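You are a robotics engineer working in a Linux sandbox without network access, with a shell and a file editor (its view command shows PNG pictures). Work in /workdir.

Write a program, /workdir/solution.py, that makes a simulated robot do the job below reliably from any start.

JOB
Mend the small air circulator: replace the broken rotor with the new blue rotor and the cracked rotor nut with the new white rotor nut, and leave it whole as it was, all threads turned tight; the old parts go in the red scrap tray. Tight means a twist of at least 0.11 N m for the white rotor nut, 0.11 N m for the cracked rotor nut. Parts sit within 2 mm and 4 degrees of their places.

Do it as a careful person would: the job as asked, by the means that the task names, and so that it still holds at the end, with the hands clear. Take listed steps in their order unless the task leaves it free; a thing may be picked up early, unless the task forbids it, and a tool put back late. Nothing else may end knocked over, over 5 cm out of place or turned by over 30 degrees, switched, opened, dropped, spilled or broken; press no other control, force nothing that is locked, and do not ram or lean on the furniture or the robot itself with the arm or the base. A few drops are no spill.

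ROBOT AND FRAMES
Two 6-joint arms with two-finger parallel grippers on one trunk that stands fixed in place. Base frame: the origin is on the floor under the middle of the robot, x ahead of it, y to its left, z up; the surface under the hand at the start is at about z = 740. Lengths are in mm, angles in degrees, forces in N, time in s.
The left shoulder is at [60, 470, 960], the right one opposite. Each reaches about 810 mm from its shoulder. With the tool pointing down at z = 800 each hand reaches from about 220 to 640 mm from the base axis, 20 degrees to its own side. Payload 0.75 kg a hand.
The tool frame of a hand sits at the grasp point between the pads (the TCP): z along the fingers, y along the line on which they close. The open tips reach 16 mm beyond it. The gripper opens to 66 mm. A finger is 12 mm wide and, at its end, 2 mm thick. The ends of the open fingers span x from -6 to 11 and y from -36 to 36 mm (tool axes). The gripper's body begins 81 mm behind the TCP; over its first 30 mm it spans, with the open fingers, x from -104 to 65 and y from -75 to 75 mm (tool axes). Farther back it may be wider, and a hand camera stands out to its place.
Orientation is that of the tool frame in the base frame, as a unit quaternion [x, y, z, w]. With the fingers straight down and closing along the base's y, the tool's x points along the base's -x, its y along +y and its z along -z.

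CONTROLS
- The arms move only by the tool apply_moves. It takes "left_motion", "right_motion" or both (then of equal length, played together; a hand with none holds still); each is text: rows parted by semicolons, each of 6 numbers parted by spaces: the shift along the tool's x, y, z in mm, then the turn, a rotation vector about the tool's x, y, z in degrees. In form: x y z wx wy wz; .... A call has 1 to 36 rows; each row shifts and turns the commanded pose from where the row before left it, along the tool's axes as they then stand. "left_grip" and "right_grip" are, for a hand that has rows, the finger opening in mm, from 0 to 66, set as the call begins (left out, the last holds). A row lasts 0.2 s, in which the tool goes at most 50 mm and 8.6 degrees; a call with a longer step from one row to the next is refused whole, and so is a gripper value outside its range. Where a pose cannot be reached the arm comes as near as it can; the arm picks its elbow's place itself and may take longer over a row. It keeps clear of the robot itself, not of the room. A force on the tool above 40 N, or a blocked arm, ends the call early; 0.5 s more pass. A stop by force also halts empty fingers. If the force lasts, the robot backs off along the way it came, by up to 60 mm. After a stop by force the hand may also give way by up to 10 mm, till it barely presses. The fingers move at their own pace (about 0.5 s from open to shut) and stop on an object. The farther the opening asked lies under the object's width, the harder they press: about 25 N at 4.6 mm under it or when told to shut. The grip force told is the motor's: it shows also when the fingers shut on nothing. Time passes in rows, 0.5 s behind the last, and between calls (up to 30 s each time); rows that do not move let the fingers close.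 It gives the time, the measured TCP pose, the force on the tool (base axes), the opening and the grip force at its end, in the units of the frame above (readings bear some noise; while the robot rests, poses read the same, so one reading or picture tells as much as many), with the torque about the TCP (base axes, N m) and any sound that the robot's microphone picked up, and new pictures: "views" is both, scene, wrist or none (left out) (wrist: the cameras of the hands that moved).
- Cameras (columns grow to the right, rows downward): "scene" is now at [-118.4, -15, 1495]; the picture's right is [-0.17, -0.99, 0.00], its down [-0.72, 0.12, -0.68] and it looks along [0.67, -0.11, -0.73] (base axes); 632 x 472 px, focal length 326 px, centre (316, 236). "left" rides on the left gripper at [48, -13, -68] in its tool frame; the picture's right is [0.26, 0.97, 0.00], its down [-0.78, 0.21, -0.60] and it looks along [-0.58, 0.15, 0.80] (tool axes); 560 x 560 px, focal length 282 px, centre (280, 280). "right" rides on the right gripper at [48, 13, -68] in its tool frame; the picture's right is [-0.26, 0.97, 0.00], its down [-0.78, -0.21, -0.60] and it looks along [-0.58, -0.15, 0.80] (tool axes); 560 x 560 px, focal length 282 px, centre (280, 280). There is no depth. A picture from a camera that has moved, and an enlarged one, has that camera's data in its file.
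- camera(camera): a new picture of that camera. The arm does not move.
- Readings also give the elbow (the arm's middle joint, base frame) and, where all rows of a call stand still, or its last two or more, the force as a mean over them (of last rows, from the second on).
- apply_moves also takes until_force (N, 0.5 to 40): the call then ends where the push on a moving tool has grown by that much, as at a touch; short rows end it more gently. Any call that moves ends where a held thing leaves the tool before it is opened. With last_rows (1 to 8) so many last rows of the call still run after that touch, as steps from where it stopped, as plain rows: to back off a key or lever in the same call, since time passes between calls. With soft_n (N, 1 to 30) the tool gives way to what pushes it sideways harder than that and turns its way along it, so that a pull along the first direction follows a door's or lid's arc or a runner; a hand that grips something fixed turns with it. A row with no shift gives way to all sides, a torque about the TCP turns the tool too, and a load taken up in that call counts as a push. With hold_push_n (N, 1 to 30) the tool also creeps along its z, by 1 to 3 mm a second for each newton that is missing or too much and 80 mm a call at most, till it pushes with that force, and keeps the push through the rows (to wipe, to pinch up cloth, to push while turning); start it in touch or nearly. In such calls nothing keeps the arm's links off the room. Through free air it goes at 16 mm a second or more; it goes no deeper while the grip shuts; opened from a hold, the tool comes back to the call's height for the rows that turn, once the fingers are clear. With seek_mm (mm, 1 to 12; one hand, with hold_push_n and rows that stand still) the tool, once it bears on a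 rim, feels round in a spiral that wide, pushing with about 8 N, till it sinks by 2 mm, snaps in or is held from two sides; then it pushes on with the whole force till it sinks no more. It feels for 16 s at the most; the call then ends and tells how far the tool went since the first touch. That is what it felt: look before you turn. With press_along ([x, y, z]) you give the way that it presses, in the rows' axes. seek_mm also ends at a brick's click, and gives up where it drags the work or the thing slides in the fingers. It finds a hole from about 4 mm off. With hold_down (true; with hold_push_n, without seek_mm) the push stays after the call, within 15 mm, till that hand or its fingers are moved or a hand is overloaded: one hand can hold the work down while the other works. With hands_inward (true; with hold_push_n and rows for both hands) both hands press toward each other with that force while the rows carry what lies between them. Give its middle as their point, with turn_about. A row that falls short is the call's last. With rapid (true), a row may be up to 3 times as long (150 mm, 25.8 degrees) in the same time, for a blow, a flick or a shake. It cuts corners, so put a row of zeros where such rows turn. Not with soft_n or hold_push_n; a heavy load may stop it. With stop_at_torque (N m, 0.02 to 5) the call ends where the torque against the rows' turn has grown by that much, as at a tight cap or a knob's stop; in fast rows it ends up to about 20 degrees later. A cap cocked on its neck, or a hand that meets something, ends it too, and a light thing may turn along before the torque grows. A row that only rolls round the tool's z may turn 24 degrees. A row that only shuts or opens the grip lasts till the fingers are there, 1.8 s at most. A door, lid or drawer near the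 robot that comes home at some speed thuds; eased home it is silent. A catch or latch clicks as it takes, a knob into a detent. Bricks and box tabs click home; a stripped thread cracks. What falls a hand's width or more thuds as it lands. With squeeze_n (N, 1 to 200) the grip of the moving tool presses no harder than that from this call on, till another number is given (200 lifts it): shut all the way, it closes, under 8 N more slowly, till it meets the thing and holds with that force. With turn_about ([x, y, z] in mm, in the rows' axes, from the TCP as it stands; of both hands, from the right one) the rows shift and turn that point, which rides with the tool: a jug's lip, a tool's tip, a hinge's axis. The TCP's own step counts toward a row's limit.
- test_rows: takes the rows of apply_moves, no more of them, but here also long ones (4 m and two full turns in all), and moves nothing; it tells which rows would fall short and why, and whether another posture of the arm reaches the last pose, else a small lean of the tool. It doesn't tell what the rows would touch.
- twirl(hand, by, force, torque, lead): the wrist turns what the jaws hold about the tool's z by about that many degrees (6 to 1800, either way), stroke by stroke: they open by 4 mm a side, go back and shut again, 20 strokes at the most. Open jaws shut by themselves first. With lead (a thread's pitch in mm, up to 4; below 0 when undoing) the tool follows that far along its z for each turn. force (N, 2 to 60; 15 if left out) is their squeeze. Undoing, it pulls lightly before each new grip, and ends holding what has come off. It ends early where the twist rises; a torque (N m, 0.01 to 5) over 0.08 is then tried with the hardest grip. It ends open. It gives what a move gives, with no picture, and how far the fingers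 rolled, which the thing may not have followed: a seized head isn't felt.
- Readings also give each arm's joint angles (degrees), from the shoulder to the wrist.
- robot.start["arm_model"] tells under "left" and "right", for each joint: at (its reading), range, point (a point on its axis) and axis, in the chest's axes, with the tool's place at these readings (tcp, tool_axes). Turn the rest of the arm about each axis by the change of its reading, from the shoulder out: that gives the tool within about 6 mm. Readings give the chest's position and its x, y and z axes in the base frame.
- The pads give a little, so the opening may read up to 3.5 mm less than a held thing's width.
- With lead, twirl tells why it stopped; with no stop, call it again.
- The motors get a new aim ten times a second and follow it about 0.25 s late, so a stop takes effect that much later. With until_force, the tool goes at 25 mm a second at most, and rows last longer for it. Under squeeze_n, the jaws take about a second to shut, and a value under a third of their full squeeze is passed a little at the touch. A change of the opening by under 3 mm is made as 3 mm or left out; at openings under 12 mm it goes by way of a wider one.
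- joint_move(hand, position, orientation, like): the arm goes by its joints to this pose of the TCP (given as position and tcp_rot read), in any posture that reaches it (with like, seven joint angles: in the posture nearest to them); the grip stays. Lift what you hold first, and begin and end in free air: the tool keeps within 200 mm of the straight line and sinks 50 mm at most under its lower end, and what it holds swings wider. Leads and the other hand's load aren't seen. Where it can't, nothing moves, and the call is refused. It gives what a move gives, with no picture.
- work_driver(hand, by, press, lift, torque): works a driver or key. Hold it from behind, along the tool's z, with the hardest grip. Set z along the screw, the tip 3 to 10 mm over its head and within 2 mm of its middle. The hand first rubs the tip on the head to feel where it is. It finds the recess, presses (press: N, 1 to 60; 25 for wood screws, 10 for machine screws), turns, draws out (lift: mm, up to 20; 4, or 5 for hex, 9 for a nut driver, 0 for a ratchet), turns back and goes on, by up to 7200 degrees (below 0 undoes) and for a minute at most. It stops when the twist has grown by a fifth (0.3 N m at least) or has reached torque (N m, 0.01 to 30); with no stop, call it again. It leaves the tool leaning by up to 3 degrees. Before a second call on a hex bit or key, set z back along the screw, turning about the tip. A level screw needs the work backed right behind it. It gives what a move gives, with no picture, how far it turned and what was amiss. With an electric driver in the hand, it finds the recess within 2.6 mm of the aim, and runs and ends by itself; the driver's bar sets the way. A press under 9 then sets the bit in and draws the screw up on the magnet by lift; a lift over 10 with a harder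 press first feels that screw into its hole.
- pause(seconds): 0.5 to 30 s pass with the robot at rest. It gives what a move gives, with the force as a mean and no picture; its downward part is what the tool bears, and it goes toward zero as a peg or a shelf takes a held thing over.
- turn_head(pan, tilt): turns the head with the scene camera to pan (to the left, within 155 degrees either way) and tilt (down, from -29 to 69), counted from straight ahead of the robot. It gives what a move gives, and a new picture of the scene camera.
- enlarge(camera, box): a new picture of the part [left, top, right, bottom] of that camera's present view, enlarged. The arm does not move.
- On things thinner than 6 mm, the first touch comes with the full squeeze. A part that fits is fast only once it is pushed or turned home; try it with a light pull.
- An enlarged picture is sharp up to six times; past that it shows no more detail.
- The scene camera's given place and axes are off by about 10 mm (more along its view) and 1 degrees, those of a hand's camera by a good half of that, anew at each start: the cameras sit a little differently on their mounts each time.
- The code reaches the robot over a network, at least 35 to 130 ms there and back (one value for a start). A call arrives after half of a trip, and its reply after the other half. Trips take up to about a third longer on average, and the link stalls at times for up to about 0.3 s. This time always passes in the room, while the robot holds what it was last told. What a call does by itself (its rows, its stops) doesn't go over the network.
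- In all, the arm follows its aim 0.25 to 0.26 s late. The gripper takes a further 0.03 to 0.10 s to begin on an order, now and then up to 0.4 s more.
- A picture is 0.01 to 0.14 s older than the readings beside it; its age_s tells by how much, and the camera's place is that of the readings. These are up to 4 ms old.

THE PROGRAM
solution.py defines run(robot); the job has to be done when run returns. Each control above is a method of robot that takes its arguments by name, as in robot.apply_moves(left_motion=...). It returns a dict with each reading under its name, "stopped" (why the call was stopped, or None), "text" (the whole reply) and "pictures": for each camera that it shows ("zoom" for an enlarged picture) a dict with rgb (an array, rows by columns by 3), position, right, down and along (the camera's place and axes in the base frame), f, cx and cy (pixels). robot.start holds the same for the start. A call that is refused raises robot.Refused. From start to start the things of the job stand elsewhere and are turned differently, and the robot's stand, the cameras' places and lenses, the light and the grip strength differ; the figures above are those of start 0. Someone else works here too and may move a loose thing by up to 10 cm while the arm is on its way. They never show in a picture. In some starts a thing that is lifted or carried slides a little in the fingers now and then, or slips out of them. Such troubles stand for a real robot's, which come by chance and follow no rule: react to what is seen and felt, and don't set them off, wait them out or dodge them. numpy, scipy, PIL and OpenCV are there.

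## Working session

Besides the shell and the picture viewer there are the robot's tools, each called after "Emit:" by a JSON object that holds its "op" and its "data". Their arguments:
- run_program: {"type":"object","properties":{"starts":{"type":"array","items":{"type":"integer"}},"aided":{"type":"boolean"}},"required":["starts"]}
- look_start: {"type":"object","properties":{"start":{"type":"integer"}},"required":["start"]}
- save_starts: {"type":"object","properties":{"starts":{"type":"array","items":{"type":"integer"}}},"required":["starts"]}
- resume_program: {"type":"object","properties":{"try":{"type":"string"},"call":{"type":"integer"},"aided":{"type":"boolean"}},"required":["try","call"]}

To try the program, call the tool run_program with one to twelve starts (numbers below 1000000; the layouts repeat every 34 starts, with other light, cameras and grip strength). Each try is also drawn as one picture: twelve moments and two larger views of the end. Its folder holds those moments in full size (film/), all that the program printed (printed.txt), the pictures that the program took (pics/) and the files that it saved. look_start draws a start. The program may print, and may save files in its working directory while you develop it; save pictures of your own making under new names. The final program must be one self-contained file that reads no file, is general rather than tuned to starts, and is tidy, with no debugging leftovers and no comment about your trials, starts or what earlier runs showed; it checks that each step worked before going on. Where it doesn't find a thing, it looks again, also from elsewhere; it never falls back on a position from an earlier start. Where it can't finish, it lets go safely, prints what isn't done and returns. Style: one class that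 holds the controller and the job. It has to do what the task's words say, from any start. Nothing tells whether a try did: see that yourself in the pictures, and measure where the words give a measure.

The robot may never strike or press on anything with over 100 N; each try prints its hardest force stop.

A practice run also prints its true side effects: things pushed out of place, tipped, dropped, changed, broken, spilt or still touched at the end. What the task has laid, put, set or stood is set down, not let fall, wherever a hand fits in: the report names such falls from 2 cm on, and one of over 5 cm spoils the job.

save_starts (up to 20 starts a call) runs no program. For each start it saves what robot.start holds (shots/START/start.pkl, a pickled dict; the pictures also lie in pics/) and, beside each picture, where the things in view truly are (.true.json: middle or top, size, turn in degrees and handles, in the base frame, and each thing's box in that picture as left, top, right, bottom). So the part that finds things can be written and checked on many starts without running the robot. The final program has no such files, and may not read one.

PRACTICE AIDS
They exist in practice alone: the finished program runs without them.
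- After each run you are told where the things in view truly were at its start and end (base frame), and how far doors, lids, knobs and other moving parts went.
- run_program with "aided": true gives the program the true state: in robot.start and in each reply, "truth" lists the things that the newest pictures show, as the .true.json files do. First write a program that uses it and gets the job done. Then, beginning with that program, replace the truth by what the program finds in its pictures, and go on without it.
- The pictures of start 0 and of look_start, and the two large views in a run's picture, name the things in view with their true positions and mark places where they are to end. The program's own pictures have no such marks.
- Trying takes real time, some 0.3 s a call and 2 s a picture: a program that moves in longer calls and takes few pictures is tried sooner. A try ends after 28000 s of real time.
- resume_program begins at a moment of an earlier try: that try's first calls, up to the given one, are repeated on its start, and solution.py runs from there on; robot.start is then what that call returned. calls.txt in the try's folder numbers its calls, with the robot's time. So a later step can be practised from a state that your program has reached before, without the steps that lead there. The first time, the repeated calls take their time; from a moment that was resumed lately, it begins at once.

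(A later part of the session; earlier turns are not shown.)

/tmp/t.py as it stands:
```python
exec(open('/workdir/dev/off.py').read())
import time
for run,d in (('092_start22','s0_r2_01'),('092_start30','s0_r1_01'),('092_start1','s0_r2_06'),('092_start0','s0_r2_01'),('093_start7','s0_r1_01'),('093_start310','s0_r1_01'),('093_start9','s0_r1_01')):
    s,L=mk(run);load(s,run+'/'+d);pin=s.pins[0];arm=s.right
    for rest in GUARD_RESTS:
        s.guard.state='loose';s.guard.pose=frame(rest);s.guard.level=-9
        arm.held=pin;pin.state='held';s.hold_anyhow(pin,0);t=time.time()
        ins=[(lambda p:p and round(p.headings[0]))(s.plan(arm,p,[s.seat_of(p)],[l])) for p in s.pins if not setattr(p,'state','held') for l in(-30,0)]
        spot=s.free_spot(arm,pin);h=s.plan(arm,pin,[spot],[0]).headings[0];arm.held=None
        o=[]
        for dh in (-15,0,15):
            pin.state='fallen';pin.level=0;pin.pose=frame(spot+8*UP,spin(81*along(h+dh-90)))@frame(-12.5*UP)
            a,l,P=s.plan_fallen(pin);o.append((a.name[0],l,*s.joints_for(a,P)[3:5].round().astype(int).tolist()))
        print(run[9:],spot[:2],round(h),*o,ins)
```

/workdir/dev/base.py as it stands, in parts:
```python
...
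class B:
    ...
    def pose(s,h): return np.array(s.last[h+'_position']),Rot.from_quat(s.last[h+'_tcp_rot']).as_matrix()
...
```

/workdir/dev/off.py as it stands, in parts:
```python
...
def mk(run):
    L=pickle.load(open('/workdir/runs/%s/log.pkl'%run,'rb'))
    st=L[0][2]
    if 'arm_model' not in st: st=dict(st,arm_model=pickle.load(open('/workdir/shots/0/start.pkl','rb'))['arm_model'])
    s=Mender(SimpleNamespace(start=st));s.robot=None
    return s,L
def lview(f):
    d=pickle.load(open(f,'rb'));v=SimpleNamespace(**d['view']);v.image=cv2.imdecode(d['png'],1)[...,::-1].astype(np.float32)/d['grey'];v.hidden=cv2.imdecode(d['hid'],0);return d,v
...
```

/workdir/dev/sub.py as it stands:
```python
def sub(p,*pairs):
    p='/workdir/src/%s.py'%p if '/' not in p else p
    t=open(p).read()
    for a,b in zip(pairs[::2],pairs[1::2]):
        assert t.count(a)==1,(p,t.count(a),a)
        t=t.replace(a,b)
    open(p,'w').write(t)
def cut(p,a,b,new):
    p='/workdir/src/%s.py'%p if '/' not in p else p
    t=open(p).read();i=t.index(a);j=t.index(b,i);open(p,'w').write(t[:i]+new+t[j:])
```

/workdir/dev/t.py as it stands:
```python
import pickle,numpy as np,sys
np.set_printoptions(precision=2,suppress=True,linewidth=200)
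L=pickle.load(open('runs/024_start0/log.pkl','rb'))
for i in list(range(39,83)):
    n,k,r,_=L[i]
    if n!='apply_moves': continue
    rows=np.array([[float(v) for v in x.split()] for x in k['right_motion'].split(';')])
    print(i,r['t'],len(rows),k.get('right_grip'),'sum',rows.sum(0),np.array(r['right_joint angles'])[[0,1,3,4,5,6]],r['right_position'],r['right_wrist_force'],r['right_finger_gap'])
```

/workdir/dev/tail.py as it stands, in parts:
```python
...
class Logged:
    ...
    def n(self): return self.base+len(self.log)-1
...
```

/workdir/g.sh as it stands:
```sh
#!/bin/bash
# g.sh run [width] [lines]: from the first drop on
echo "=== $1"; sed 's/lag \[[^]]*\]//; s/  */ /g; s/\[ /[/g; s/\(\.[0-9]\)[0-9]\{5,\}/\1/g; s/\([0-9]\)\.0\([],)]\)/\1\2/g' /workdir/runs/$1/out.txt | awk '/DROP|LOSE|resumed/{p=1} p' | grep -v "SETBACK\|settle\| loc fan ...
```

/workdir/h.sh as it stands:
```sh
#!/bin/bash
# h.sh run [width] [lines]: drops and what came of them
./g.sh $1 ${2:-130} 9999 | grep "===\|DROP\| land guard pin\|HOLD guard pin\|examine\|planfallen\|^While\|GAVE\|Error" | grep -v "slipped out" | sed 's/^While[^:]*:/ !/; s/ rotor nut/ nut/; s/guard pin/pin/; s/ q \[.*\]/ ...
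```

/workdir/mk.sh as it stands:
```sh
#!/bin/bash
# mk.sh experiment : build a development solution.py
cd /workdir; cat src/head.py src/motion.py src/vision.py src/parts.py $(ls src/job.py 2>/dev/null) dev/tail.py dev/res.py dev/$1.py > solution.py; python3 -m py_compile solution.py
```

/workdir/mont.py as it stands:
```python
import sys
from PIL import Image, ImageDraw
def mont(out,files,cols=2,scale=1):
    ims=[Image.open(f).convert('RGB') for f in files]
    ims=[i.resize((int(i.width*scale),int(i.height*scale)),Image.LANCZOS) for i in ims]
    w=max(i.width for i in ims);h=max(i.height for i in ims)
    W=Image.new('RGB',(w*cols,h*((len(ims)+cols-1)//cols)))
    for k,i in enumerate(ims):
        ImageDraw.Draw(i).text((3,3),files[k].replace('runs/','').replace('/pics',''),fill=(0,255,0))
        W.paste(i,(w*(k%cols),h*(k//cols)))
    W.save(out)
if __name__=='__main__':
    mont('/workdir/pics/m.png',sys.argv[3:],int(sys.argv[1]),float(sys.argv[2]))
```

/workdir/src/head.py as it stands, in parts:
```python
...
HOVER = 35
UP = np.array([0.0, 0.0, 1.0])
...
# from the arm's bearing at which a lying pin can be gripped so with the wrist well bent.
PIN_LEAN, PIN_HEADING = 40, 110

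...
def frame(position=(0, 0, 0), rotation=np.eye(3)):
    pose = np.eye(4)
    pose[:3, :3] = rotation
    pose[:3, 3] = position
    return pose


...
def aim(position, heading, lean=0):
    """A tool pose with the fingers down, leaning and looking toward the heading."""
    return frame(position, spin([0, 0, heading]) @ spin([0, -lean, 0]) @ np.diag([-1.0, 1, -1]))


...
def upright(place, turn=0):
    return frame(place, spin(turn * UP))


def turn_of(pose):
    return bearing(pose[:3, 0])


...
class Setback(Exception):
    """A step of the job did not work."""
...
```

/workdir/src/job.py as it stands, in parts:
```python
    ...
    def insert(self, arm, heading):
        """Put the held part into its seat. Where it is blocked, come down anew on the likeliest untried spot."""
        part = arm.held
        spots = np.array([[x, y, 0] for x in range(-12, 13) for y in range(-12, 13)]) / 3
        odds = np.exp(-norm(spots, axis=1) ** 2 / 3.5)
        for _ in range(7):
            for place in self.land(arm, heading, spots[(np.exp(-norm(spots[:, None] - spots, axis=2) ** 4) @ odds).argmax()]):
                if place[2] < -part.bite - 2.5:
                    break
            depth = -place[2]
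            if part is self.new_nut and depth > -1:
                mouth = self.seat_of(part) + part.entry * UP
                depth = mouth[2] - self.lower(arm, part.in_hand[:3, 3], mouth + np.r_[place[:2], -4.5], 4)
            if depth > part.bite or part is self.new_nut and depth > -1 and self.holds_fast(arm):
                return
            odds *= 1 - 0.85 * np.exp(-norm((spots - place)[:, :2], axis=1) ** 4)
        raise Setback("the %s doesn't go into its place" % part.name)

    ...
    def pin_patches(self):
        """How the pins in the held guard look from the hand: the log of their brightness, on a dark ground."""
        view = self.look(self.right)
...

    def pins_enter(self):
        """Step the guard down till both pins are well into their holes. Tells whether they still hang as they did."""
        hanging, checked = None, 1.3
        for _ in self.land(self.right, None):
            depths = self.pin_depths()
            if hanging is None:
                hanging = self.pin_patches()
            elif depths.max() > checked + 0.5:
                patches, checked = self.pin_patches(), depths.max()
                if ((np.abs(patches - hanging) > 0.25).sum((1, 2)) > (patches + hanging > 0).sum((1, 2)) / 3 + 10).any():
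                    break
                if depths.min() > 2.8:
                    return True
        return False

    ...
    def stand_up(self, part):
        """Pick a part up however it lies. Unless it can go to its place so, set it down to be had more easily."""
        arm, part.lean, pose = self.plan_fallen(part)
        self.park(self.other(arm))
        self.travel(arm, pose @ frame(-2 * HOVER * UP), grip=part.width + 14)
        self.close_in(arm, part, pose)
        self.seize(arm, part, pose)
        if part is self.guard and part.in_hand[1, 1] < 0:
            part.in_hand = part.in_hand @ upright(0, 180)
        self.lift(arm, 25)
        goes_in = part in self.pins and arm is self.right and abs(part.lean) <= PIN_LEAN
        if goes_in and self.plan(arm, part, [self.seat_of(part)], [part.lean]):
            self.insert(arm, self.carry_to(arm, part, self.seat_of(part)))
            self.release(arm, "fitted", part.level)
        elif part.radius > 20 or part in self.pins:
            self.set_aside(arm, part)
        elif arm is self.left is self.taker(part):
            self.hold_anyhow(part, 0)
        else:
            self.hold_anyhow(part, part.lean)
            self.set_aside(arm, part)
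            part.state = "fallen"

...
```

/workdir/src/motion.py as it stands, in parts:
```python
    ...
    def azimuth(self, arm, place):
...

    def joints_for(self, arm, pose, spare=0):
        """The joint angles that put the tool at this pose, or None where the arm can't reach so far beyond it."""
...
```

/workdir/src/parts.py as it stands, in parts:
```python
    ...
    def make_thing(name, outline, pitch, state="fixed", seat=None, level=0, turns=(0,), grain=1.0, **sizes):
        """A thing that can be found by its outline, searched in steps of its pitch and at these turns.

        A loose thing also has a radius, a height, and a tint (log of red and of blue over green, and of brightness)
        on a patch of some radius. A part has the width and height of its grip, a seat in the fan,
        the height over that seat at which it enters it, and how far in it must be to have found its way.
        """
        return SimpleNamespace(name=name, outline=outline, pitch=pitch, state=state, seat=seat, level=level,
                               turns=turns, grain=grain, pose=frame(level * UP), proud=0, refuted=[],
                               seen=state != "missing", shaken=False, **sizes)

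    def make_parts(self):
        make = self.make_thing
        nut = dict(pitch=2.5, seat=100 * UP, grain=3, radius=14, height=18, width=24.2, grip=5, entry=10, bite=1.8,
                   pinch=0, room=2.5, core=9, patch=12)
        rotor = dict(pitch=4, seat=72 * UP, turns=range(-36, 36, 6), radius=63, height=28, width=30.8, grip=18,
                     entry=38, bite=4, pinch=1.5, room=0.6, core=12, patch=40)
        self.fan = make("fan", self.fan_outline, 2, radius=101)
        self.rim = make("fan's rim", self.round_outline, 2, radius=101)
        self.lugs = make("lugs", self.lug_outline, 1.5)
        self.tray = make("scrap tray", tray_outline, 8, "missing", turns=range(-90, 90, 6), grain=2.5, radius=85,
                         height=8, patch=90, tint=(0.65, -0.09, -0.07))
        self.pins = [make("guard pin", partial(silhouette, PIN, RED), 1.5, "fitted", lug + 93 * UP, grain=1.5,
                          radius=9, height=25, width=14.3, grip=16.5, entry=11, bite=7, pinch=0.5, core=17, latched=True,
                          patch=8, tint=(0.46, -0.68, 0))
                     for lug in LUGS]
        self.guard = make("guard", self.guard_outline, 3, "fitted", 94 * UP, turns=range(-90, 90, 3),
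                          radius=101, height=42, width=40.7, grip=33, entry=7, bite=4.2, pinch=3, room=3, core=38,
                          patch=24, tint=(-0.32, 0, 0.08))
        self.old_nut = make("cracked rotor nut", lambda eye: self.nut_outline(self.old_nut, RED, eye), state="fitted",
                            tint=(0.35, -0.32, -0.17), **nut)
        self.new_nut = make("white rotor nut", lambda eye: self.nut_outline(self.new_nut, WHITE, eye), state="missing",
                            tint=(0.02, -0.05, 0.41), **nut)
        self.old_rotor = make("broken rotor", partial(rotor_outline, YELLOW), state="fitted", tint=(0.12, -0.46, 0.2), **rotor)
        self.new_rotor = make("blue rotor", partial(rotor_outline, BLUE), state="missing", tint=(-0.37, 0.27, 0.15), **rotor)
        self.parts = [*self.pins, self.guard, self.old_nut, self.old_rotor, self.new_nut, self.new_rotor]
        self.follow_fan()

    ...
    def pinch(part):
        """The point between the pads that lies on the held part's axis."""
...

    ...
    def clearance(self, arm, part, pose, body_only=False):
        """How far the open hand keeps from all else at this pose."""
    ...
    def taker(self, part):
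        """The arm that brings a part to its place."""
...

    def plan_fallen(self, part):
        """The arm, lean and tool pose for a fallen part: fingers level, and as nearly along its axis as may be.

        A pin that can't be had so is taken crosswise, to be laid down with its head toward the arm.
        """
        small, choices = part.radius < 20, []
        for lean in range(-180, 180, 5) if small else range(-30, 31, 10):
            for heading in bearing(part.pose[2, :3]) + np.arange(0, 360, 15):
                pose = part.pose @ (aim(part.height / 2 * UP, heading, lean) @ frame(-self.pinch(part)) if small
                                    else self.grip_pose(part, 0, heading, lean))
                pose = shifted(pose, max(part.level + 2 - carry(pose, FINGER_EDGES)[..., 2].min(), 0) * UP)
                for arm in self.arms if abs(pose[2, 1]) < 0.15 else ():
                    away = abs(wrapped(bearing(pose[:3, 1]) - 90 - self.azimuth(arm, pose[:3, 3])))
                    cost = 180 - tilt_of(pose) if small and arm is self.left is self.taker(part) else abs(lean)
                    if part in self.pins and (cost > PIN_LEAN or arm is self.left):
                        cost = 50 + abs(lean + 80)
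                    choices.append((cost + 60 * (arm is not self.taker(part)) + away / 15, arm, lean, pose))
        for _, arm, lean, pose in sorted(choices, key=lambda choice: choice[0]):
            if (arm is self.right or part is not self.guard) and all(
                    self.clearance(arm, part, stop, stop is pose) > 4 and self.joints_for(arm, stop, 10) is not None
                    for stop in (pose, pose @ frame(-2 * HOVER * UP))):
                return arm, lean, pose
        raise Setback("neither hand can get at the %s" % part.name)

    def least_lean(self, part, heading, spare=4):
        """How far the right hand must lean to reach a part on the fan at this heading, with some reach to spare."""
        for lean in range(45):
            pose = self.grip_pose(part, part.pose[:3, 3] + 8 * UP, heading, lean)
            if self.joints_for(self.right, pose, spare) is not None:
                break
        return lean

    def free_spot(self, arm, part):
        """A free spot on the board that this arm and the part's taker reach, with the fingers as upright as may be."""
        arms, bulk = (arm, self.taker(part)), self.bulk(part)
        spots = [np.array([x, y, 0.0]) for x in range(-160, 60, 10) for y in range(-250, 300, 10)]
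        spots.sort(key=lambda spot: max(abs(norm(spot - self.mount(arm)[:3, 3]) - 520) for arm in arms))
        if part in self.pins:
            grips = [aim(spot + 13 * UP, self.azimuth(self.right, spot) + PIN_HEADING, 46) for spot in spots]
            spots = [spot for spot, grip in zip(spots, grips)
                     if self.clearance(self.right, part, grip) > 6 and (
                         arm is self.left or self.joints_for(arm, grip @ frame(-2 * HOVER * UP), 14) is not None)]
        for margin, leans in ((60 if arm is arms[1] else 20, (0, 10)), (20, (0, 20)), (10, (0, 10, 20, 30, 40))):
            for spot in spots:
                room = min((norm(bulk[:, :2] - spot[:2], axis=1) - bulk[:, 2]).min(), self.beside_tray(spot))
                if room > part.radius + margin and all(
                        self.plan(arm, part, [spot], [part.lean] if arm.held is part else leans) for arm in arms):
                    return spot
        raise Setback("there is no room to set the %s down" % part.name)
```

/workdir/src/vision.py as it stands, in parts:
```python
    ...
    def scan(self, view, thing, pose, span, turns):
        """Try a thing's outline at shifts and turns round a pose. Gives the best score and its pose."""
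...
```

```bash
cd /workdir && cat > /tmp/e.py <<'E'
exec(open('/workdir/dev/sub.py').read())
sub('head','PIN_LEAN, PIN_HEADING = 40, 110','PIN_LEAN, PIN_HEADING = 40, 95')
cut('parts','''        if part in self.pins:
            grips =''','        for margin, leans','''        if part in self.pins and arm is self.right:
            spots = [spot for spot in spots if all(
                self.gets_at(arm, part, aim(spot + 6 * UP, heading, 49) @ frame(-self.pinch(part)))
                for heading in self.azimuth(arm, spot) + PIN_HEADING + np.array([-15, 0, 15]))]
''')
sub('parts','''            if (arm is self.right or part is not self.guard) and all(
                    self.clearance(arm, part, stop, stop is pose) > 4 and self.joints_for(arm, stop, 10) is not None
                    for stop in (pose, pose @ frame(-2 * HOVER * UP))):
''','''            if (arm is self.right or part is not self.guard) and self.gets_at(arm, part, pose):
''','''    def least_lean(''','''    def gets_at(self, arm, part, pose):
        """Whether the hand can come to this pose along its fingers, which go wherever the part lies."""
        return all(self.clearance(arm, part, stop, stop is pose) > 4 and self.joints_for(arm, stop, 10) is not None
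                   for stop in (pose, pose @ frame(-2 * HOVER * UP)))

    def least_lean(''')
E
python3 /tmp/e.py; python3 /tmp/t.py | cut -d'[' -f1,2
```

```text
22 [   0. -180.] 108 ('r', -30, 54, 70) ('r', -30, 45, 82) ('r', -35, 34, 91) 
22 [  10. -240.] 101 ('r', -80, 0, 53) ('r', -30, 45, 82) ('r', -35, 35, 91) 
22 [  10. -240.] 101 ('r', -30, 54, 70) ('r', -80, 0, 53) ('r', -80, -1, 54) 
30 [ -50. -210.] 103 ('r', -35, 56, 67) ('r', -80, 6, 54) ('r', -80, 5, 55) 
30 [ -50. -210.] 103 ('r', -40, 52, 64) ('r', -30, 50, 83) ('r', -35, 40, 92) 
30 [ -50. -210.] 103 ('r', -30, 59, 71) ('r', -30, 50, 83) ('r', -35, 40, 92) 
1 [  50. -160.] 124 ('r', -30, 51, 68) ('r', -30, 42, 80) ('r', -30, 34, 93) 
1 [  50. -160.] 124 ('r', -30, 51, 68) ('r', -30, 42, 80) ('r', -30, 34, 93) 
1 [  50. -160.] 124 ('r', -30, 51, 68) ('r', -30, 42, 80) ('r', -30, 34, 93) 
0 [  50. -160.] 104 ('r', -30, 55, 69) ('r', -30, 46, 81) ('r', -30, 38, 93) 
0 [  50. -160.] 104 ('r', -30, 55, 69) ('r', -30, 46, 81) ('r', -30, 38, 93) 
0 [  50. -160.] 104 ('r', -30, 55, 69) ('r', -30, 46, 81) ('r', -30, 38, 93) 
7 [  20. -220.] 122 ('r', -80, 1, 50) ('r', -30, 46, 80) ('r', -35, 36, 88) 
7 [  20. -220.] 122 ('r', -30, 55, 67) ('r', -30, 46, 80) ('r', -35, 36, 88) 
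7 [  20. -220.] 122 ('r', -80, 1, 50) ('r', -80, 1, 51) ('r', -40, 33, 84) 
310 [  10. -220.] 97 ('r', -80, 3, 54) ('r', -80, 3, 54) ('r', -80, 3, 54) 
310 [  10. -220.] 97 ('r', -30, 57, 70) ('r', -30, 48, 83) ('r', -35, 38, 91) 
310 [  10. -220.] 97 ('r', -30, 57, 70) ('r', -30, 48, 83) ('r', -80, 3, 54) 
9 [  50. -240.] 102 ('r', -80, -1, 40) ('r', -80, -1, 40) ('r', -30, 36, 82) 
9 [  50. -240.] 102 ('r', -30, 55, 62) ('r', -30, 44, 72) ('r', -30, 36, 82) 
9 [   0. -250.] 101 ('r', -30, 55, 60) ('r', -80, -1, 34) ('r', -80, -1, 34) 
```

```bash
cd /workdir && cat > /tmp/e.py <<'E'
exec(open('/workdir/dev/sub.py').read())
cut('parts','''        if part in self.pins and arm is self.right:
            spots =''','        for margin, leans','''        if part in self.pins and arm is self.right:
            grips = [upright(0, PIN_HEADING + turn) @ aim([-back, 0, 6], 0, 49) @ frame(-self.pinch(part))
                     for turn in (-15, 15) for back in (0, 25)]
            spots = [spot for spot in spots
                     if all(self.gets_at(arm, part, upright(spot, self.azimuth(arm, spot)) @ grip) for grip in grips)]
''')
E
python3 /tmp/e.py; python3 /tmp/t.py | cut -d'[' -f1,2 | sed "s/'r', //g; s/, [-0-9]*, [-0-9]*)/)/g" | paste - - -
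```

```text
22 [ -20. -180.] 108 (-30) (-30) (-30) 	22 [ -10. -210.] 105 (-30) (-30) (-30) 	22 [ -10. -210.] 105 (-30) (-30) (-30) 
30 [ -70. -190.] 106 (-30) (-30) (-30) 	30 [ -70. -190.] 106 (-30) (-30) (-30) 	30 [ -70. -190.] 106 (-30) (-30) (-30) 
1 [  50. -180.] 122 (-30) (-30) (-30) 	1 [  50. -180.] 122 (-30) (-30) (-30) 	1 [  50. -180.] 122 (-30) (-30) (-30) 
0 [  40. -170.] 103 (-30) (-30) (-30) 	0 [  40. -170.] 103 (-30) (-30) (-30) 	0 [  40. -170.] 103 (-30) (-30) (-30) 
7 [ -10. -200.] 126 (-30) (-30) (-30) 	7 [ -10. -200.] 126 (-30) (-30) (-30) 	7 [ -10. -200.] 126 (-30) (-30) (-30) 
310 [ -10. -180.] 102 (-30) (-30) (-30) 	310 [ -10. -180.] 102 (-30) (-30) (-30) 	310 [ -10. -180.] 102 (-30) (-30) (-30) 
9 [  50. -110.] 119 (-30) (-30) (-30) 	9 [  50. -240.] 102 (-30) (-30) (-30) 	9 [ -30. -240.] 103 (-30) (-30) (-30) 
```

```bash
cd /workdir && ./mk.sh d2; cat > k.sh <<'E'
#!/bin/bash
for r in "${@:3}"; do ./h.sh $1_start$r 105 200 | grep -v NOHOLD | sed 's/planfallen /\t/; s/ room.*//; s/examine //; s/ T \[.*//; s/tool tilt /T/; s/ n[0-9]* z0 [0-9]* at//; s/ -*0\. \]/]/g' | tr '\n' '~' | sed 's/~\t/ /g' | tr '~' '\n' | head -$2; done
E
chmod +x k.sh
```

```text
(no output)
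```

Emit:
{"op": "run_program", "data": {"starts": [310,7,6,9,11,13], "aided": true}}

```text
start 310: the program ran to its end; ended at 1408 s after 719 calls; force stops 0; side effects: sf pin0 is still touched; sf guard is still touched; picture: runs/094_start310/film.png
truly, at the start (base frame, mm): blue rotor middle [570.0, -61.0, 763.0], turned -90.0 degrees; front guard middle [520.0, -235.0, 864.0], turned -90.0 degrees; white rotor nut middle [428.0, -437.0, 758.0], turned -89.0 degrees; guard pin middle [520.0, -143.0, 854.0], turned -90.0 degrees; guard pin middle [520.0, -327.0, 854.0], turned -90.0 degrees; broken rotor middle [513.0, -238.0, 835.0], turned -90.0 degrees; red scrap tray top [500.0, 119.0, 753.0], turned -90.0 degrees; red scrap tray middle [500.0, 119.0, 760.0], turned -90.0 degrees; small fan body middle [520.0, -235.0, 804.0], turned -90.0 degrees; fan parts board middle [500.0, -170.0, 750.0], turned -90.0 degrees
truly, at the end (base frame, mm): blue rotor middle [570.0, -62.0, 763.0], turned -90.0 degrees; front guard middle [419.0, -652.0, 767.0], turned -97.0 degrees; white rotor nut middle [427.0, -438.0, 758.0], turned -90.0 degrees; guard pin middle [412.0, -740.0, 761.0], turned -136.0 degrees; broken rotor middle [513.0, -239.0, 835.0], turned -90.0 degrees; cracked rotor nut middle [520.0, -236.0, 858.0], turned -90.0 degrees; red scrap tray top [500.0, 118.0, 753.0], turned -90.0 degrees

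start 7: the program ran to its end; ended at 1343 s after 726 calls; force stops 0; side effects: sf pin0 on the floor; picture: runs/094_start7/film.png
truly, at the start (base frame, mm): blue rotor middle [520.0, 139.0, 763.0], turned -90.0 degrees; front guard middle [470.0, -35.0, 864.0], turned -90.0 degrees; white rotor nut middle [310.0, -227.0, 758.0], turned 81.0 degrees; guard pin middle [470.0, 57.0, 854.0], turned -90.0 degrees; guard pin middle [470.0, -127.0, 854.0], turned -90.0 degrees; broken rotor middle [463.0, -38.0, 835.0], turned -90.0 degrees; cracked rotor nut middle [470.0, -35.0, 858.0], turned -90.0 degrees; red scrap tray top [450.0, 319.0, 753.0], turned -90.0 degrees; small fan body middle [470.0, -35.0, 804.0], turned -90.0 degrees; fan parts board middle [450.0, 30.0, 750.0], turned -90.0 degrees; red scrap tray middle [450.0, 319.0, 760.0], turned -90.0 degrees
truly, at the end (base frame, mm): blue rotor middle [520.0, 139.0, 763.0], turned -90.0 degrees; front guard middle [450.0, -454.0, 761.0], turned -90.0 degrees; white rotor nut middle [310.0, -227.0, 758.0], turned 81.0 degrees; guard pin middle [450.0, -545.0, 752.0], turned 56.0 degrees; broken rotor middle [462.0, -38.0, 835.0], turned -91.0 degrees; cracked rotor nut middle [469.0, -35.0, 858.0], turned -91.0 degrees; red scrap tray top [450.0, 319.0, 753.0], turned -90.0 degrees; red scrap tray middle [450.0, 319.0, 760.0], turned -90.0 degrees; small fan body middle [469.0, -35.0, 804.0], turned -91.0 degrees

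start 6: the program ran to its end; ended at 1487 s after 801 calls; force stops 0; side effects: sf guard is still touched; sf pin0 is still touched; picture: runs/094_start6/film.png
truly, at the start (base frame, mm): blue rotor middle [470.0, 89.0, 763.0], turned -90.0 degrees; front guard middle [420.0, -85.0, 864.0], turned -90.0 degrees; white rotor nut middle [457.0, -262.0, 758.0], turned -146.0 degrees; guard pin middle [420.0, 7.0, 854.0], turned -90.0 degrees; guard pin middle [420.0, -177.0, 854.0], turned -90.0 degrees; broken rotor middle [413.0, -88.0, 835.0], turned -90.0 degrees; cracked rotor nut middle [420.0, -85.0, 858.0], turned -90.0 degrees; red scrap tray top [400.0, 269.0, 753.0], turned -90.0 degrees; small fan body middle [420.0, -85.0, 804.0], turned -90.0 degrees; red scrap tray middle [400.0, 269.0, 760.0], turned -90.0 degrees; fan parts board middle [400.0, -20.0, 750.0], turned -90.0 degrees
truly, at the end (base frame, mm): blue rotor middle [470.0, 89.0, 763.0], turned -90.0 degrees; front guard middle [403.0, -501.0, 767.0], turned -73.0 degrees; white rotor nut middle [457.0, -262.0, 758.0], turned -145.0 degrees; guard pin middle [377.0, -415.0, 754.0], turned 90.0 degrees; guard pin middle [429.0, -590.0, 765.0], turned -154.0 degrees; broken rotor middle [413.0, -88.0, 835.0], turned -90.0 degrees; cracked rotor nut middle [420.0, -85.0, 858.0], turned -90.0 degrees; red scrap tray top [400.0, 269.0, 753.0], turned -90.0 degrees; red scrap tray middle [400.0, 269.0, 760.0], turned -90.0 degrees; small fan body middle [420.0, -85.0, 804.0], turned -90.0 degrees; fan parts board middle [400.0, -20.0, 750.0], turned -90.0 degrees

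start 9: the program ran to its end; ended at 1315 s after 801 calls; force stops 0; side effects: none; picture: runs/094_start9/film.png
truly, at the start (base frame, mm): blue rotor middle [470.0, -11.0, 763.0], turned -90.0 degrees; front guard middle [420.0, -185.0, 864.0], turned -90.0 degrees; white rotor nut middle [427.0, -346.0, 758.0], turned 66.0 degrees; guard pin middle [420.0, -93.0, 854.0], turned -90.0 degrees; guard pin middle [420.0, -277.0, 854.0], turned -90.0 degrees; broken rotor middle [413.0, -188.0, 835.0], turned -90.0 degrees; red scrap tray top [400.0, 169.0, 753.0], turned -90.0 degrees; small fan body middle [420.0, -185.0, 804.0], turned -90.0 degrees; fan parts board middle [400.0, -120.0, 750.0], turned -90.0 degrees; red scrap tray middle [400.0, 169.0, 760.0], turned -90.0 degrees; small air circulator leaflet middle [708.0, -196.0, 873.0], turned -97.0 degrees
truly, at the end (base frame, mm): blue rotor middle [470.0, -11.0, 763.0], turned -90.0 degrees; front guard middle [398.0, -606.0, 761.0], turned -90.0 degrees; white rotor nut middle [427.0, -346.0, 758.0], turned 66.0 degrees; guard pin middle [398.0, -697.0, 752.0], turned -57.0 degrees; guard pin middle [688.0, -527.0, 747.0], turned -170.0 degrees; broken rotor middle [407.0, -191.0, 835.0], turned -102.0 degrees; cracked rotor nut middle [415.0, -189.0, 858.0], turned -101.0 degrees; red scrap tray top [400.0, 169.0, 753.0], turned -90.0 degrees; small fan body middle [415.0, -189.0, 804.0], turned -101.0 degrees; fan parts board middle [400.0, -120.0, 750.0], turned -90.0 degrees; small air circulator leaflet middle [708.0, -196.0, 873.0], turned -97.0 degrees; red scrap tray middle [400.0, 169.0, 760.0], turned -90.0 degrees

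start 11: the program ran to its end; ended at 1534 s after 803 calls; force stops 1, the hardest at 48 N; side effects: sf pin0 on the floor; picture: runs/094_start11/film.png
truly, at the start (base frame, mm): blue rotor middle [371.0, 56.0, 763.0], turned 97.0 degrees; front guard middle [420.0, -135.0, 864.0], turned -90.0 degrees; white rotor nut middle [273.0, -216.0, 758.0], turned -54.0 degrees; guard pin middle [420.0, -43.0, 854.0], turned -90.0 degrees; guard pin middle [420.0, -227.0, 854.0], turned -90.0 degrees; broken rotor middle [413.0, -138.0, 835.0], turned -90.0 degrees; cracked rotor nut middle [420.0, -135.0, 858.0], turned -90.0 degrees; red scrap tray top [400.0, 219.0, 753.0], turned -90.0 degrees; fan parts board middle [400.0, -70.0, 750.0], turned -90.0 degrees; small fan body middle [420.0, -135.0, 804.0], turned -90.0 degrees; red scrap tray middle [400.0, 219.0, 760.0], turned -90.0 degrees; small air circulator leaflet middle [714.0, -107.0, 873.0], turned -92.0 degrees
truly, at the end (base frame, mm): blue rotor middle [372.0, 56.0, 763.0], turned 97.0 degrees; front guard middle [322.0, -555.0, 761.0], turned -90.0 degrees; white rotor nut middle [273.0, -216.0, 758.0], turned -54.0 degrees; guard pin middle [322.0, -647.0, 753.0], turned 78.0 degrees; broken rotor middle [413.0, -138.0, 835.0], turned -90.0 degrees; cracked rotor nut middle [420.0, -135.0, 858.0], turned -90.0 degrees; red scrap tray top [400.0, 219.0, 753.0], turned -90.0 degrees; small fan body middle [420.0, -135.0, 804.0], turned -90.0 degrees; fan parts board middle [400.0, -70.0, 750.0], turned -90.0 degrees; small air circulator leaflet middle [714.0, -107.0, 873.0], turned -92.0 degrees; red scrap tray middle [400.0, 219.0, 760.0], turned -90.0 degrees

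start 13: the program ran to its end; ended at 1421 s after 801 calls; force stops 0; side effects: sf pin1 is still touched; picture: runs/094_start13/film.png
truly, at the start (base frame, mm): blue rotor middle [470.0, 89.0, 763.0], turned -90.0 degrees; front guard middle [420.0, -85.0, 864.0], turned -90.0 degrees; white rotor nut middle [326.0, -254.0, 758.0], turned 68.0 degrees; guard pin middle [420.0, 7.0, 854.0], turned -90.0 degrees; guard pin middle [420.0, -177.0, 854.0], turned -90.0 degrees; broken rotor middle [413.0, -88.0, 835.0], turned -90.0 degrees; cracked rotor nut middle [420.0, -85.0, 858.0], turned -90.0 degrees; red scrap tray top [400.0, 269.0, 753.0], turned -90.0 degrees; fan parts board middle [400.0, -20.0, 750.0], turned -90.0 degrees; small fan body middle [420.0, -85.0, 804.0], turned -90.0 degrees; red scrap tray middle [400.0, 269.0, 760.0], turned -90.0 degrees; small air circulator leaflet middle [713.0, -31.0, 873.0], turned -91.0 degrees
truly, at the end (base frame, mm): blue rotor middle [470.0, 89.0, 763.0], turned -90.0 degrees; front guard middle [420.0, -84.0, 864.0], turned -90.0 degrees; white rotor nut middle [326.0, -254.0, 758.0], turned 68.0 degrees; guard pin middle [420.0, 7.0, 854.0], turned -37.0 degrees; guard pin middle [420.0, -177.0, 854.0], turned 11.0 degrees; broken rotor middle [413.0, -88.0, 835.0], turned -90.0 degrees; cracked rotor nut middle [420.0, -85.0, 858.0], turned -90.0 degrees; red scrap tray top [400.0, 269.0, 753.0], turned -90.0 degrees; small fan body middle [420.0, -85.0, 804.0], turned -90.0 degrees; fan parts board middle [400.0, -20.0, 750.0], turned -90.0 degrees; red scrap tray middle [400.0, 269.0, 760.0], turned -90.0 degrees; small air circulator leaflet middle [713.0, -31.0,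 873.0], turned -91.0 degrees
```

```bash
cd /workdir; ./k.sh 094 17 310 7 6 9 11 13; tail -n 4 runs/094_start310/out.txt | cut -c1-150
```

```text
=== 094_start310
DROP 131 guard [-6.8 -200.6 139.9]
152 guard s0.97 mid [-7.4 -179.1 26.5] t4 right rel 0 T4
193 pin s0.81 mid [-123.4 -161.5 7.5] t79 right rel -80 T1
226 pin s0.53 mid [-9.2 -173.8 15.1] t171 right rel -120 T51
259 pin s0.69 mid [-158.4 -193.3 8. ] t80 right rel -35 T45
! the fingers met something on the way to the pin.
300 pin s0.70 mid [-158.3 -193.3 8.1] t80 right rel -35 T45
! the fingers met something on the way to the pin.
341 pin s0.71 mid [-158.7 -193.5 8.4] t80 right rel -35 T45
! the fingers met something on the way to the pin.
382 pin s0.70 mid [-158.4 -193.9 8.4] t80 right rel -35 T45
! the fingers met something on the way to the pin.
423 pin s0.70 mid [-158.5 -194. 7.8] t80 right rel -35 T45
! the fingers met something on the way to the pin.
464 pin s0.70 mid [-158.5 -193.9 8. ] t80 right rel -35 T45
! the fingers met something on the way to the pin.
=== 094_start7
DROP 217 guard [-10.1 -228.3 111.1]
240 guard s0.91 mid [-10.3 -229.2 21.4] t0 right rel 0 T0
278 pin s0.94 mid [123.6 -338.1 -1.4] t81 right rel -80 T1
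315 pin s0.83 mid [-9.5 -198.9 8.1] t81 right rel -30 T51
360 land pin [-1.4 1.7 0.2] end [-0.8 0.2 -7.2] F5
DROP 387 guard [-10.8 -171.6 141.1]
408 guard s0.88 mid [-27.8 -174.3 63.3] t38 right rel -10 T28
449 pin s0.96 mid [24.4 -482.4 -1.1] t80 right rel -35 T45
494 land pin [-0.6 0.2 0.6] end [0.6 -1.5 -8.2] F9
517 pin s0.15 mid [-9.8 4.2 76. ] t149
527 pin s0.18 mid [-7.9 3.7 74. ] t130
587 pin s0.16 mid [-7. 5.6 70.4] t131
650 pin s0.17 mid [-4.4 4.8 81.7] t159
7  ! the fallen pin isn't found.
GAVE UP
=== 094_start6
DROP 125 guard [-7. -173.4 141.2]
156 guard s0.86 mid [-10. -174.9 71.1] t35 right rel 0 T35
195 pin s0.81 mid [-10.4 -178.5 8. ] t81 right rel -85 T4
228 pin s1.00 mid [-19.8 -328.9 -2.3] t82 right rel -80 T2
259 pin s0.65 mid [-9.8 -256.4 12. ] t26 right rel 0 T26
305 land pin [-0.3 0.2 0.4] end [-0.8 -0.7 -9.9] F5
328 pin s0.84 mid [0.7 -247.4 7.4] t81 right rel -30 T51
376 land pin [-0.4 0.5 -0.1] end [-1.3 1.3 -8.1] F4
DROP 407 guard [-8.6 -141.5 142.4]
428 guard s0.65 mid [-48.1 -132.8 70.2] t47 right rel -20 T27
469 pin s0.95 mid [-41.3 -268.6 13.3] t180 right rel -130 T50
502 pin s0.85 mid [-40. -191.4 8. ] t81 right rel -30 T51
552 land pin [-0. 0.6 0.5] end [-1. 0.9 -8.5] F4
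575 pin s0.95 mid [78.3 -330.1 3.4] t1 right rel 0 T1
625 land pin [0.5 -0.7 0.1] end [-1.4 0.2 -10.] F1
! the guard isn't seen in the fingers.
=== 094_start9
DROP 124 guard [-8.4 -229.7 108.5]
147 guard s0.87 mid [-5.1 -227.5 29.6] t6 right rel 0 T6
185 pin s0.82 mid [-57.7 -135.7 8.2] t81 right rel -30 T51
228 land pin [0.1 0.1 0.3] end [0.8 0.3 -5.1] F11
258 land pin [-0.3 -0.7] [0.3 -0.3 0.3] end [-1. 1.4 -4.3] F5
282 land pin [0. -0.7] [0.6 -1.7 0.9] end [0.6 -1.7 0.9] F5
310 land pin [-0.3 -0.7] [-1.2 1.5 0.8] end [-0.1 0.9 -6.5] F19
339 land pin [-0.3 -1.] [-1.4 0.4 -0.1] end [-1.1 0.6 -6.6] F13
368 land pin [0. -1. 0.] [-1.1 -0.9 0.4] end [0.6 0.9 -6.5] F13
398 land pin [0. -1. 0.] [-0.9 -0.8 0.6] end [-0.9 -0.4 -4.5] F10
! the pin doesn't go into its place.
435 pin s0.60 mid [-86.6 -541.6 6.8] t174 right rel 160 T25
467 pin s0.84 mid [47.7 -244. 8. ] t83 right rel -35 T48
518 land pin [-0.2 0.2 0.3] end [-1.8 1.1 -10.3] F2
541 pin s0.98 mid [53.5 -220.2 13.6] t180 right rel -130 T50
573 pin s0.89 mid [38.3 -244.5 8.3] t80 right rel -30 T50
=== 094_start11
DROP 120 guard [-9.7 -229.3 85.4]
143 guard s0.79 mid [-8.8 -229.7 21.5] t0 right rel 0 T0
DROP 185 guard [-8.3 -172.8 142.3]
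216 guard s0.91 mid [-17.4 -177.1 61.9] t36 right rel -10 T26
249 guard s1.00 mid [-13.9 -230.9 21.1] t0 right rel 0 T0
286 pin s0.89 mid [-141.5 53.3 7.9] t81 right rel -90 T9
318 pin s0.98 mid [60.4 -237.7 13.4] t180 right rel -130 T50
350 pin s0.87 mid [-20.6 -197.6 7.8] t80 right rel -30 T50
389 land pin [-0.4 0.8 -0.2] end [-0.5 0.2 -2.] F4
417 land pin [0.7 0.3] [0.4 -0.6 0.6] end [0.3 -0.4 -1.] F5
444 land pin [0. 1.3] [1.8 1.1 0.3] end [2.3 0.7 -0.1] F4
475 land pin [-0.3 1.3] [0.3 2. -0.4] end [0.2 0.7 -3.1] F6
501 land pin [0.3 -1.3] [-0.7 -1.4 1.] end [-1.4 -2.6 -3.9] F6
525 land pin [0. -1.3] [-1.2 -1.8 0.7] end [-2.6 -1.5 -3.] F6
546 land pin [0.3 -1.3] [-1.9 -0.2 0.3] end [0.3 -3.5 -0.8] F9
! the pin doesn't go into its place.
=== 094_start13
DROP 147 guard [-2.6 -3. 137.4]
172 guard s0.75 mid [-2.7 -4.5 121. ] t0 right rel 0 T0
DROP 219 guard [-5. -32.8 144. ]
244 guard s0.93 mid [-2.1 -27. 122. ] t11 right rel 0 T11
281 pin s0.17 mid [10.5 4.5 75.9] t77
296 pin s0.89 mid [119.6 -129.9 7.8] t81 right rel -80 T1
329 pin s0.87 mid [52.1 -183. 8.2] t80 right rel -30 T50
365 land pin [0. 0.8 1.4] end [1.4 -0.9 -1.3] F4
400 land pin [-0.3 0.] [-1.2 0.4 0.3] end [-2.1 1.6 -6.2] F4
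431 land pin [-0.3 0.] [-0.5 1. -0.3] end [-1.9 -0.1 -6.8] F8
462 land pin [-0. 0.4 0.5] end [-0.7 -0.4 -7.] F8
! the pin isn't seen where it should be.
589 pin s0.92 mid [92.7 -300.7 13.1] t179 right rel -130 T51
623 pin s0.88 mid [-4.3 -199.3 7.8] t80 right rel -30 T50
667 land pin [-0.2 -0.2 0.1] end [0.5 1.1 -6.5] F7
702 land pin [0.3 -0.3] [-0.4 0.3 0.] end [2. -0.9 -7.7] F7
  SETBACK 719 []
While taking off the guard: the guard pin doesn't go into its place.
GAVE UP
real time 1097 cpu 85
```

```bash
cd /workdir && grep -A5 -m1 ' 552 land' runs/094_start6/out.txt | cut -c1-150; grep -A12 -m1 ' 625 land' runs/094_start6/out.txt | cut -c1-150;  grep -A16 -m1 ' 462 land' runs/094_start13/out.txt | cut -c1-170|tail -9; python3 mont.py 2 0.8 $(ls runs/094_start6/o_55[5-9]_guard.jpg | head -1) $(ls runs/094_start6/o_63[0-5]_guard.jpg | head -1)
```

```text
   552 land guard pin  n37 z0 10 at [-0.   0.6  0.5 -0. ] end [-1.   0.9 -8.5 -0. ] F4
   559 loc guard h136 s0.85 o3 [  89.8 -420.7   -9.6] y-12.1 t0.4 T [90, -421, -9] y8 t0
   559 loc guard h134 s0.70 o3 [  90.3 -420.6  -10.4] y-12.2 t0.1 T [90, -421, -9] y8 t0
   search guard pin [  78.  -330.5   -9. ] y-12.1 t0.0 T [79, -330, -9] y-4 t0 [70, -513, -9] y255 t0
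   575 examine guard pin s0.95 mid [  78.3 -330.1    3.4] t1 T [([79.0, -330.0, 3.0], 0), ([70.0, -513.0, 4.0], 0)]
   planfallen right rel 0 tool tilt 1 q [  9.  34. 100.  -6.  42.   9.] room -29
   625 land guard pin  n33 z0 14 at [ 0.5 -0.7  0.1 -0. ] end [ -1.4   0.2 -10.   -0. ] F1
   632 loc guard h123 s0.77 o2 [  93.3 -421.    -9.6] y-14.2 t0.3 T [94, -421, -9] y11 t0
   632 loc guard h138 s0.87 o6 [  93.8 -421.   -10.8] y-9.7 t0.2 T [94, -421, -9] y11 t0
   636 loc fan's rim h89 s0.84 o0 [-0.1  0.3 -0. ] y-0.0 t0.1 T [0, 0, 0] y0 t0
   636 loc fan h131 s0.92 o0 [-0.2  0.4  0.1] y-0.0 t0.1 T [0, 0, 0] y0 t0
   636 approach right guard hd -6 lean 0 roll 0
   640 loc guard h128 s0.79 o5 [  93.3 -420.8  -10.4] y-14.4 t0.3 T [94, -421, -9] y11 t0
   647 lower [  93.  -420.    27.3] to 24.6/1: 26.5/1.1 25.9/2.8 [  93.2 -420.6]
   shut 648 pt [  93.5 -421.3   26.7] lag [-0.4  0.9  0.1  0.2 -0.2 -0. ] F [-3.6  0.   3.5] Mz 0.08 gap 40.3
   655 NOHOLD guard h56 s0.42 o0 d [-0.  0.  0.] [0. 0. 0.] [ -0.3  -0.4 123.9] y-0.0 t0.3 T [0, 0, 123] y25 t1
  SETBACK 655 []
While fitting the guard: the guard isn't seen in the fingers.
== dump s0_r3_06 call 655 t 1241.3
   shut 483 pt [  95.3 -423.3   28. ] lag [-0.   0.7  0.3  0.3 -0.1 -0. ] F [-0.6  0.   7.1] Mz 0.01 gap 40.6
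   490 hold guard h112 s0.82 o0 d [-0.2 -0.2 -0.3] [-0.4  0.  -0.2] [  2.    1.  126.6] y0.1 t0.8 T [2, 1, 125] y0 t1
   514 land guard  n20 z0 12 at [ 1.1 -0.5 -0.4  0. ] end [ 1.   0.4 -4.6  0.2] F1 <[8 0] A[377   0] z[3.7 2.7] T[(-100, 180), (-3, 0)]> <[9 0] A[377   0] z[5.2 4. ] T[(-
   518 lower [ 0.3  1.  96.6] to 92.2/3: 94.2/1.3 94.1/2.4 94.0/3.0 94.0/5.2 [0.6 1.1]
   525 loc fan's rim h100 s0.94 o0 [ 0.3  0.9 -0. ] y-0.0 t0.1 T [0, 0, 0] y0 t0
   525 loc fan h66 s0.65 o0 [0.3 0.8 0. ] y-0.3 t0.1 T [0, 0, 0] y0 t0
   526 loc guard h144 s0.85 o2 [ 0.2  0.7 94.1] y-0.3 t0.5 T [0, 1, 94] y0 t0
   527 loc guard pin h46 s0.74 o1 [  0.1 -92.2  93.6] y-0.3 t0.0 T [0, -92, 94] y110 t0
   528 NOLOC guard pin h6 s0.10 o0 [ 5.  89.5 93.1] y-0.3 t0.0 T [0, -92, 94] y110 t0
```

View /workdir/pics/m.png

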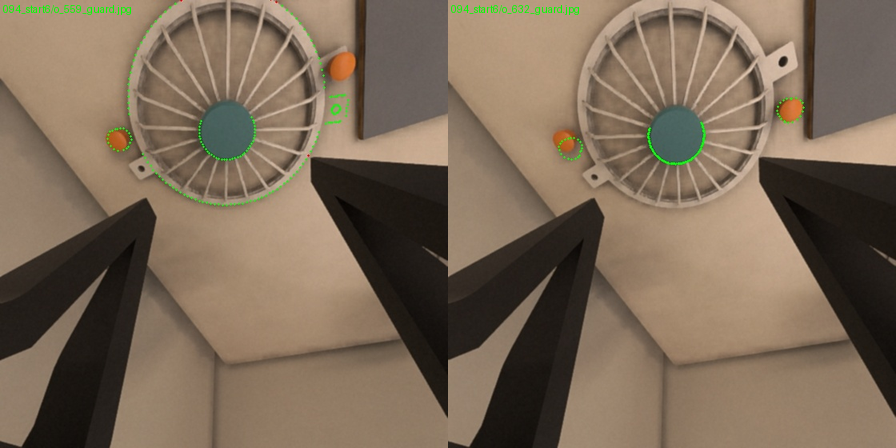

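```bash
cd /workdir && cat > /tmp/t3.py <<'E'
exec(open('/workdir/dev/off.py').read())
import re
for run in sorted(glob.glob('/workdir/runs/08[49]_*')+glob.glob('/workdir/runs/09[34]_*')):
    run=run.split('/')[-1];s,L=mk(run);o=[];txt=open('/workdir/runs/%s/out.txt'%run).read()
    for f in sorted(glob.glob('/workdir/runs/%s/o_*_guard.jpg'%run)):
        if 'held' in f: continue
        d,v=lview(f[:-10]+'.pkl');n=int(f[-13:-10])
        if d['tag']!='guard' or d['pose'][2,3]>20 or v.pose[2,3]<170: continue
        s.guard.state='loose'
        sc,P=s.scan(v,s.lugs,d['pose']@frame(-90*UP),0,range(-90,90))
        m=re.findall(r' %d (?:loc|NOLOC) guard .* y(-?\d+) t\d+$'%n,txt,re.M)
        st=''.join(x[1] for x in d['before']['states'][:2])
        o.append('%s%.2f'%(st,sc)+('(%d)'%((turn_of(P)-int(m[-1])+90)%180-90) if m and sc>.3 else ''))
    print(run[:4]+run[9:],*o[:9])
E
python3 /tmp/t3.py
```

```text
084_200
084_201
084_202
084_203
084_204
084_205
084_206
084_207
084_208
084_209
084_210
084_211
089_0
089_1
089_2
089_205
089_210
089_3
089_30
089_4
089_5
089_7
093_1
093_11
093_22
093_310
093_5
093_6
093_7
093_9
094_11
094_13
094_310
094_6
094_7
094_9
```

```bash
cd /workdir && sed -i "s/d,v=lview(f\[:-10\]+'.pkl');/d,v=lview(f[:-10]+'.pkl');d['pose']=v.pose@d['pose'];/" /tmp/t3.py && python3 /tmp/t3.py | paste - - 
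```

```text
084_200	084_201
084_202	084_203
084_204	084_205
084_206	084_207
084_208	084_209
084_210	084_211
089_0 ii0.41(7)	089_1 ii0.51(7)
089_2 ii0.44(5)	089_205 ii0.36(6)
089_210 ii0.43(6) ii0.34(6) ii0.38(7)	089_3 ii0.45(6) ii0.49(6) ii0.47(6)
089_30 ii0.35(6)	089_4 ii0.40(6)
089_5 ii0.40(6)	089_7 ii0.57(6)
093_1 aa0.62(5) aa1.00(0) ia0.69(-1) ii0.66(6) ii0.52(5) ia0.64(-2) ii0.61(7)	093_11 ai0.56(1) aa0.99(0) aa0.98(0) aa1.00(0) aa0.99(0)
093_22 aa0.99(0) aa1.00(0) ia0.67(-1) aa0.46(0) aa0.93(0) aa0.56(0) aa0.49(7)	093_310 aa0.94(0) ia0.68(0) ii0.47(1) ii0.38(1) aa0.94(-1) ia0.49(6) ii0.42(-21)
093_5 aa1.00(0) ia0.72(-1) ii0.42(1) ii0.44(6) ii0.53(6) ii0.43(-2)	093_6 aa1.00(0) aa1.00(0) aa0.99(0) aa0.99(0) ia0.51(7) ii0.25 ia0.62(0) ia0.60(0) ia0.62(1)
093_7 ia0.46(7) ii0.50(2) ii0.58(2)	093_9 aa0.93(0) ia0.51(-1)
094_11 ii0.39(7) ii0.32(3) aa0.98(0) aa0.97(0) aa0.97 ia0.65	094_13 ii0.62(2) ii0.59(2) ai0.56(1) ii0.41(-7) ia0.49(6) ii0.54(6)
094_310 aa0.94(1) aa0.91(0) aa0.92(1) aa0.90(0) aa0.90(0) aa0.90(0) aa0.94(0)	094_6 aa1.00(0) ia0.70(-1) ii0.51(2) ii0.54(2) ai0.59(1) ia0.56(0) ii0.98(0) aa0.97(0) ia0.71(-1)
094_7 ai0.56(-1) ii0.60(1) ii0.57(1) aa1.00(0) ia0.72(-1) ia0.47(7) ia0.49(7) ia0.51(7) ia0.53(7)	094_9 ia0.60(-1) ia0.92(0) ia0.35(-7) ii0.22 ii0.25 ii0.50(6) ia0.47(5)
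```

```bash
cd /workdir && grep -oh 'A\[ *[0-9]* *[0-9]*\]' runs/08[3-9]*/out.txt runs/09*/out.txt | tr -d 'A[]' | awk '{print ($1<$2)?$1:$2}' | sort -n | uniq | head -8 | tr '\n' ' '; cat > /tmp/e.py <<'E'
exec(open('/workdir/dev/sub.py').read())
sub('parts','aim(part.height / 2 * UP, heading, lean)','aim(part.core * UP, heading, lean)','entry=11, bite=7,','entry=11, bite=3,',
'proud=0, refuted=[],','proud=0, lean=0, refuted=[],',
'''                    choices.append((cost + 60 * (arm is not self.taker(part)) + away / 15, arm, lean, pose))
''','''                    cost += 60 * (arm is not self.taker(part)) + 70 * (part.shaken and abs(lean - part.lean) < 25)
                    choices.append((cost + away / 15, arm, lean, pose))
''','''        A pin that can't be had so is taken crosswise, to be laid down with its head toward the arm.
''','''        A pin that can't be had so is taken crosswise, to be laid down anew. A grip that has just failed comes last.
''')
sub('job','''        arm, part.lean, pose = self.plan_fallen(part)
''','''        arm, part.lean, pose = self.plan_fallen(part)
        part.shaken = True
''','if place[2] < -part.bite - 2.5:','if place[2] < -part.bite - (6 if part in self.pins else 2.5):',
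'''                hanging = self.pin_patches()
''','''                hanging = self.pin_patches()
                if not hanging.any((1, 2)).all():
                    raise Setback("a pin is missing from the guard")
''')
E
python3 /tmp/e.py; ./mk.sh y2
```

```text
0 27 61 65 78 81 87 96 
```

```bash
cd /workdir && sed -i 's/70 \* (part.shaken and abs/70 * (small and part.shaken and abs/' src/parts.py && ./mk.sh y2 && cat sum.sh
```

```text
#!/bin/bash
# sum.sh batch : one line per trouble
for d in /workdir/runs/$1_*; do echo "=== ${d##*/} $(grep '^##' $d/out.txt | tail -1) $(grep '^== dump' $d/out.txt | tail -1 | cut -d' ' -f3-)"; awk '/^##/{k=$2} /^While|STOP|GAVE|Error|LOSE|NOLOC|NOHOLD|thud|crack[^e]/{print "  ["k"]",$0}' $d/out.txt | sed 's/  */ /g; s/\[ /[/g' | cut -c1-${2:-150} | head -${3:-14}; done
```

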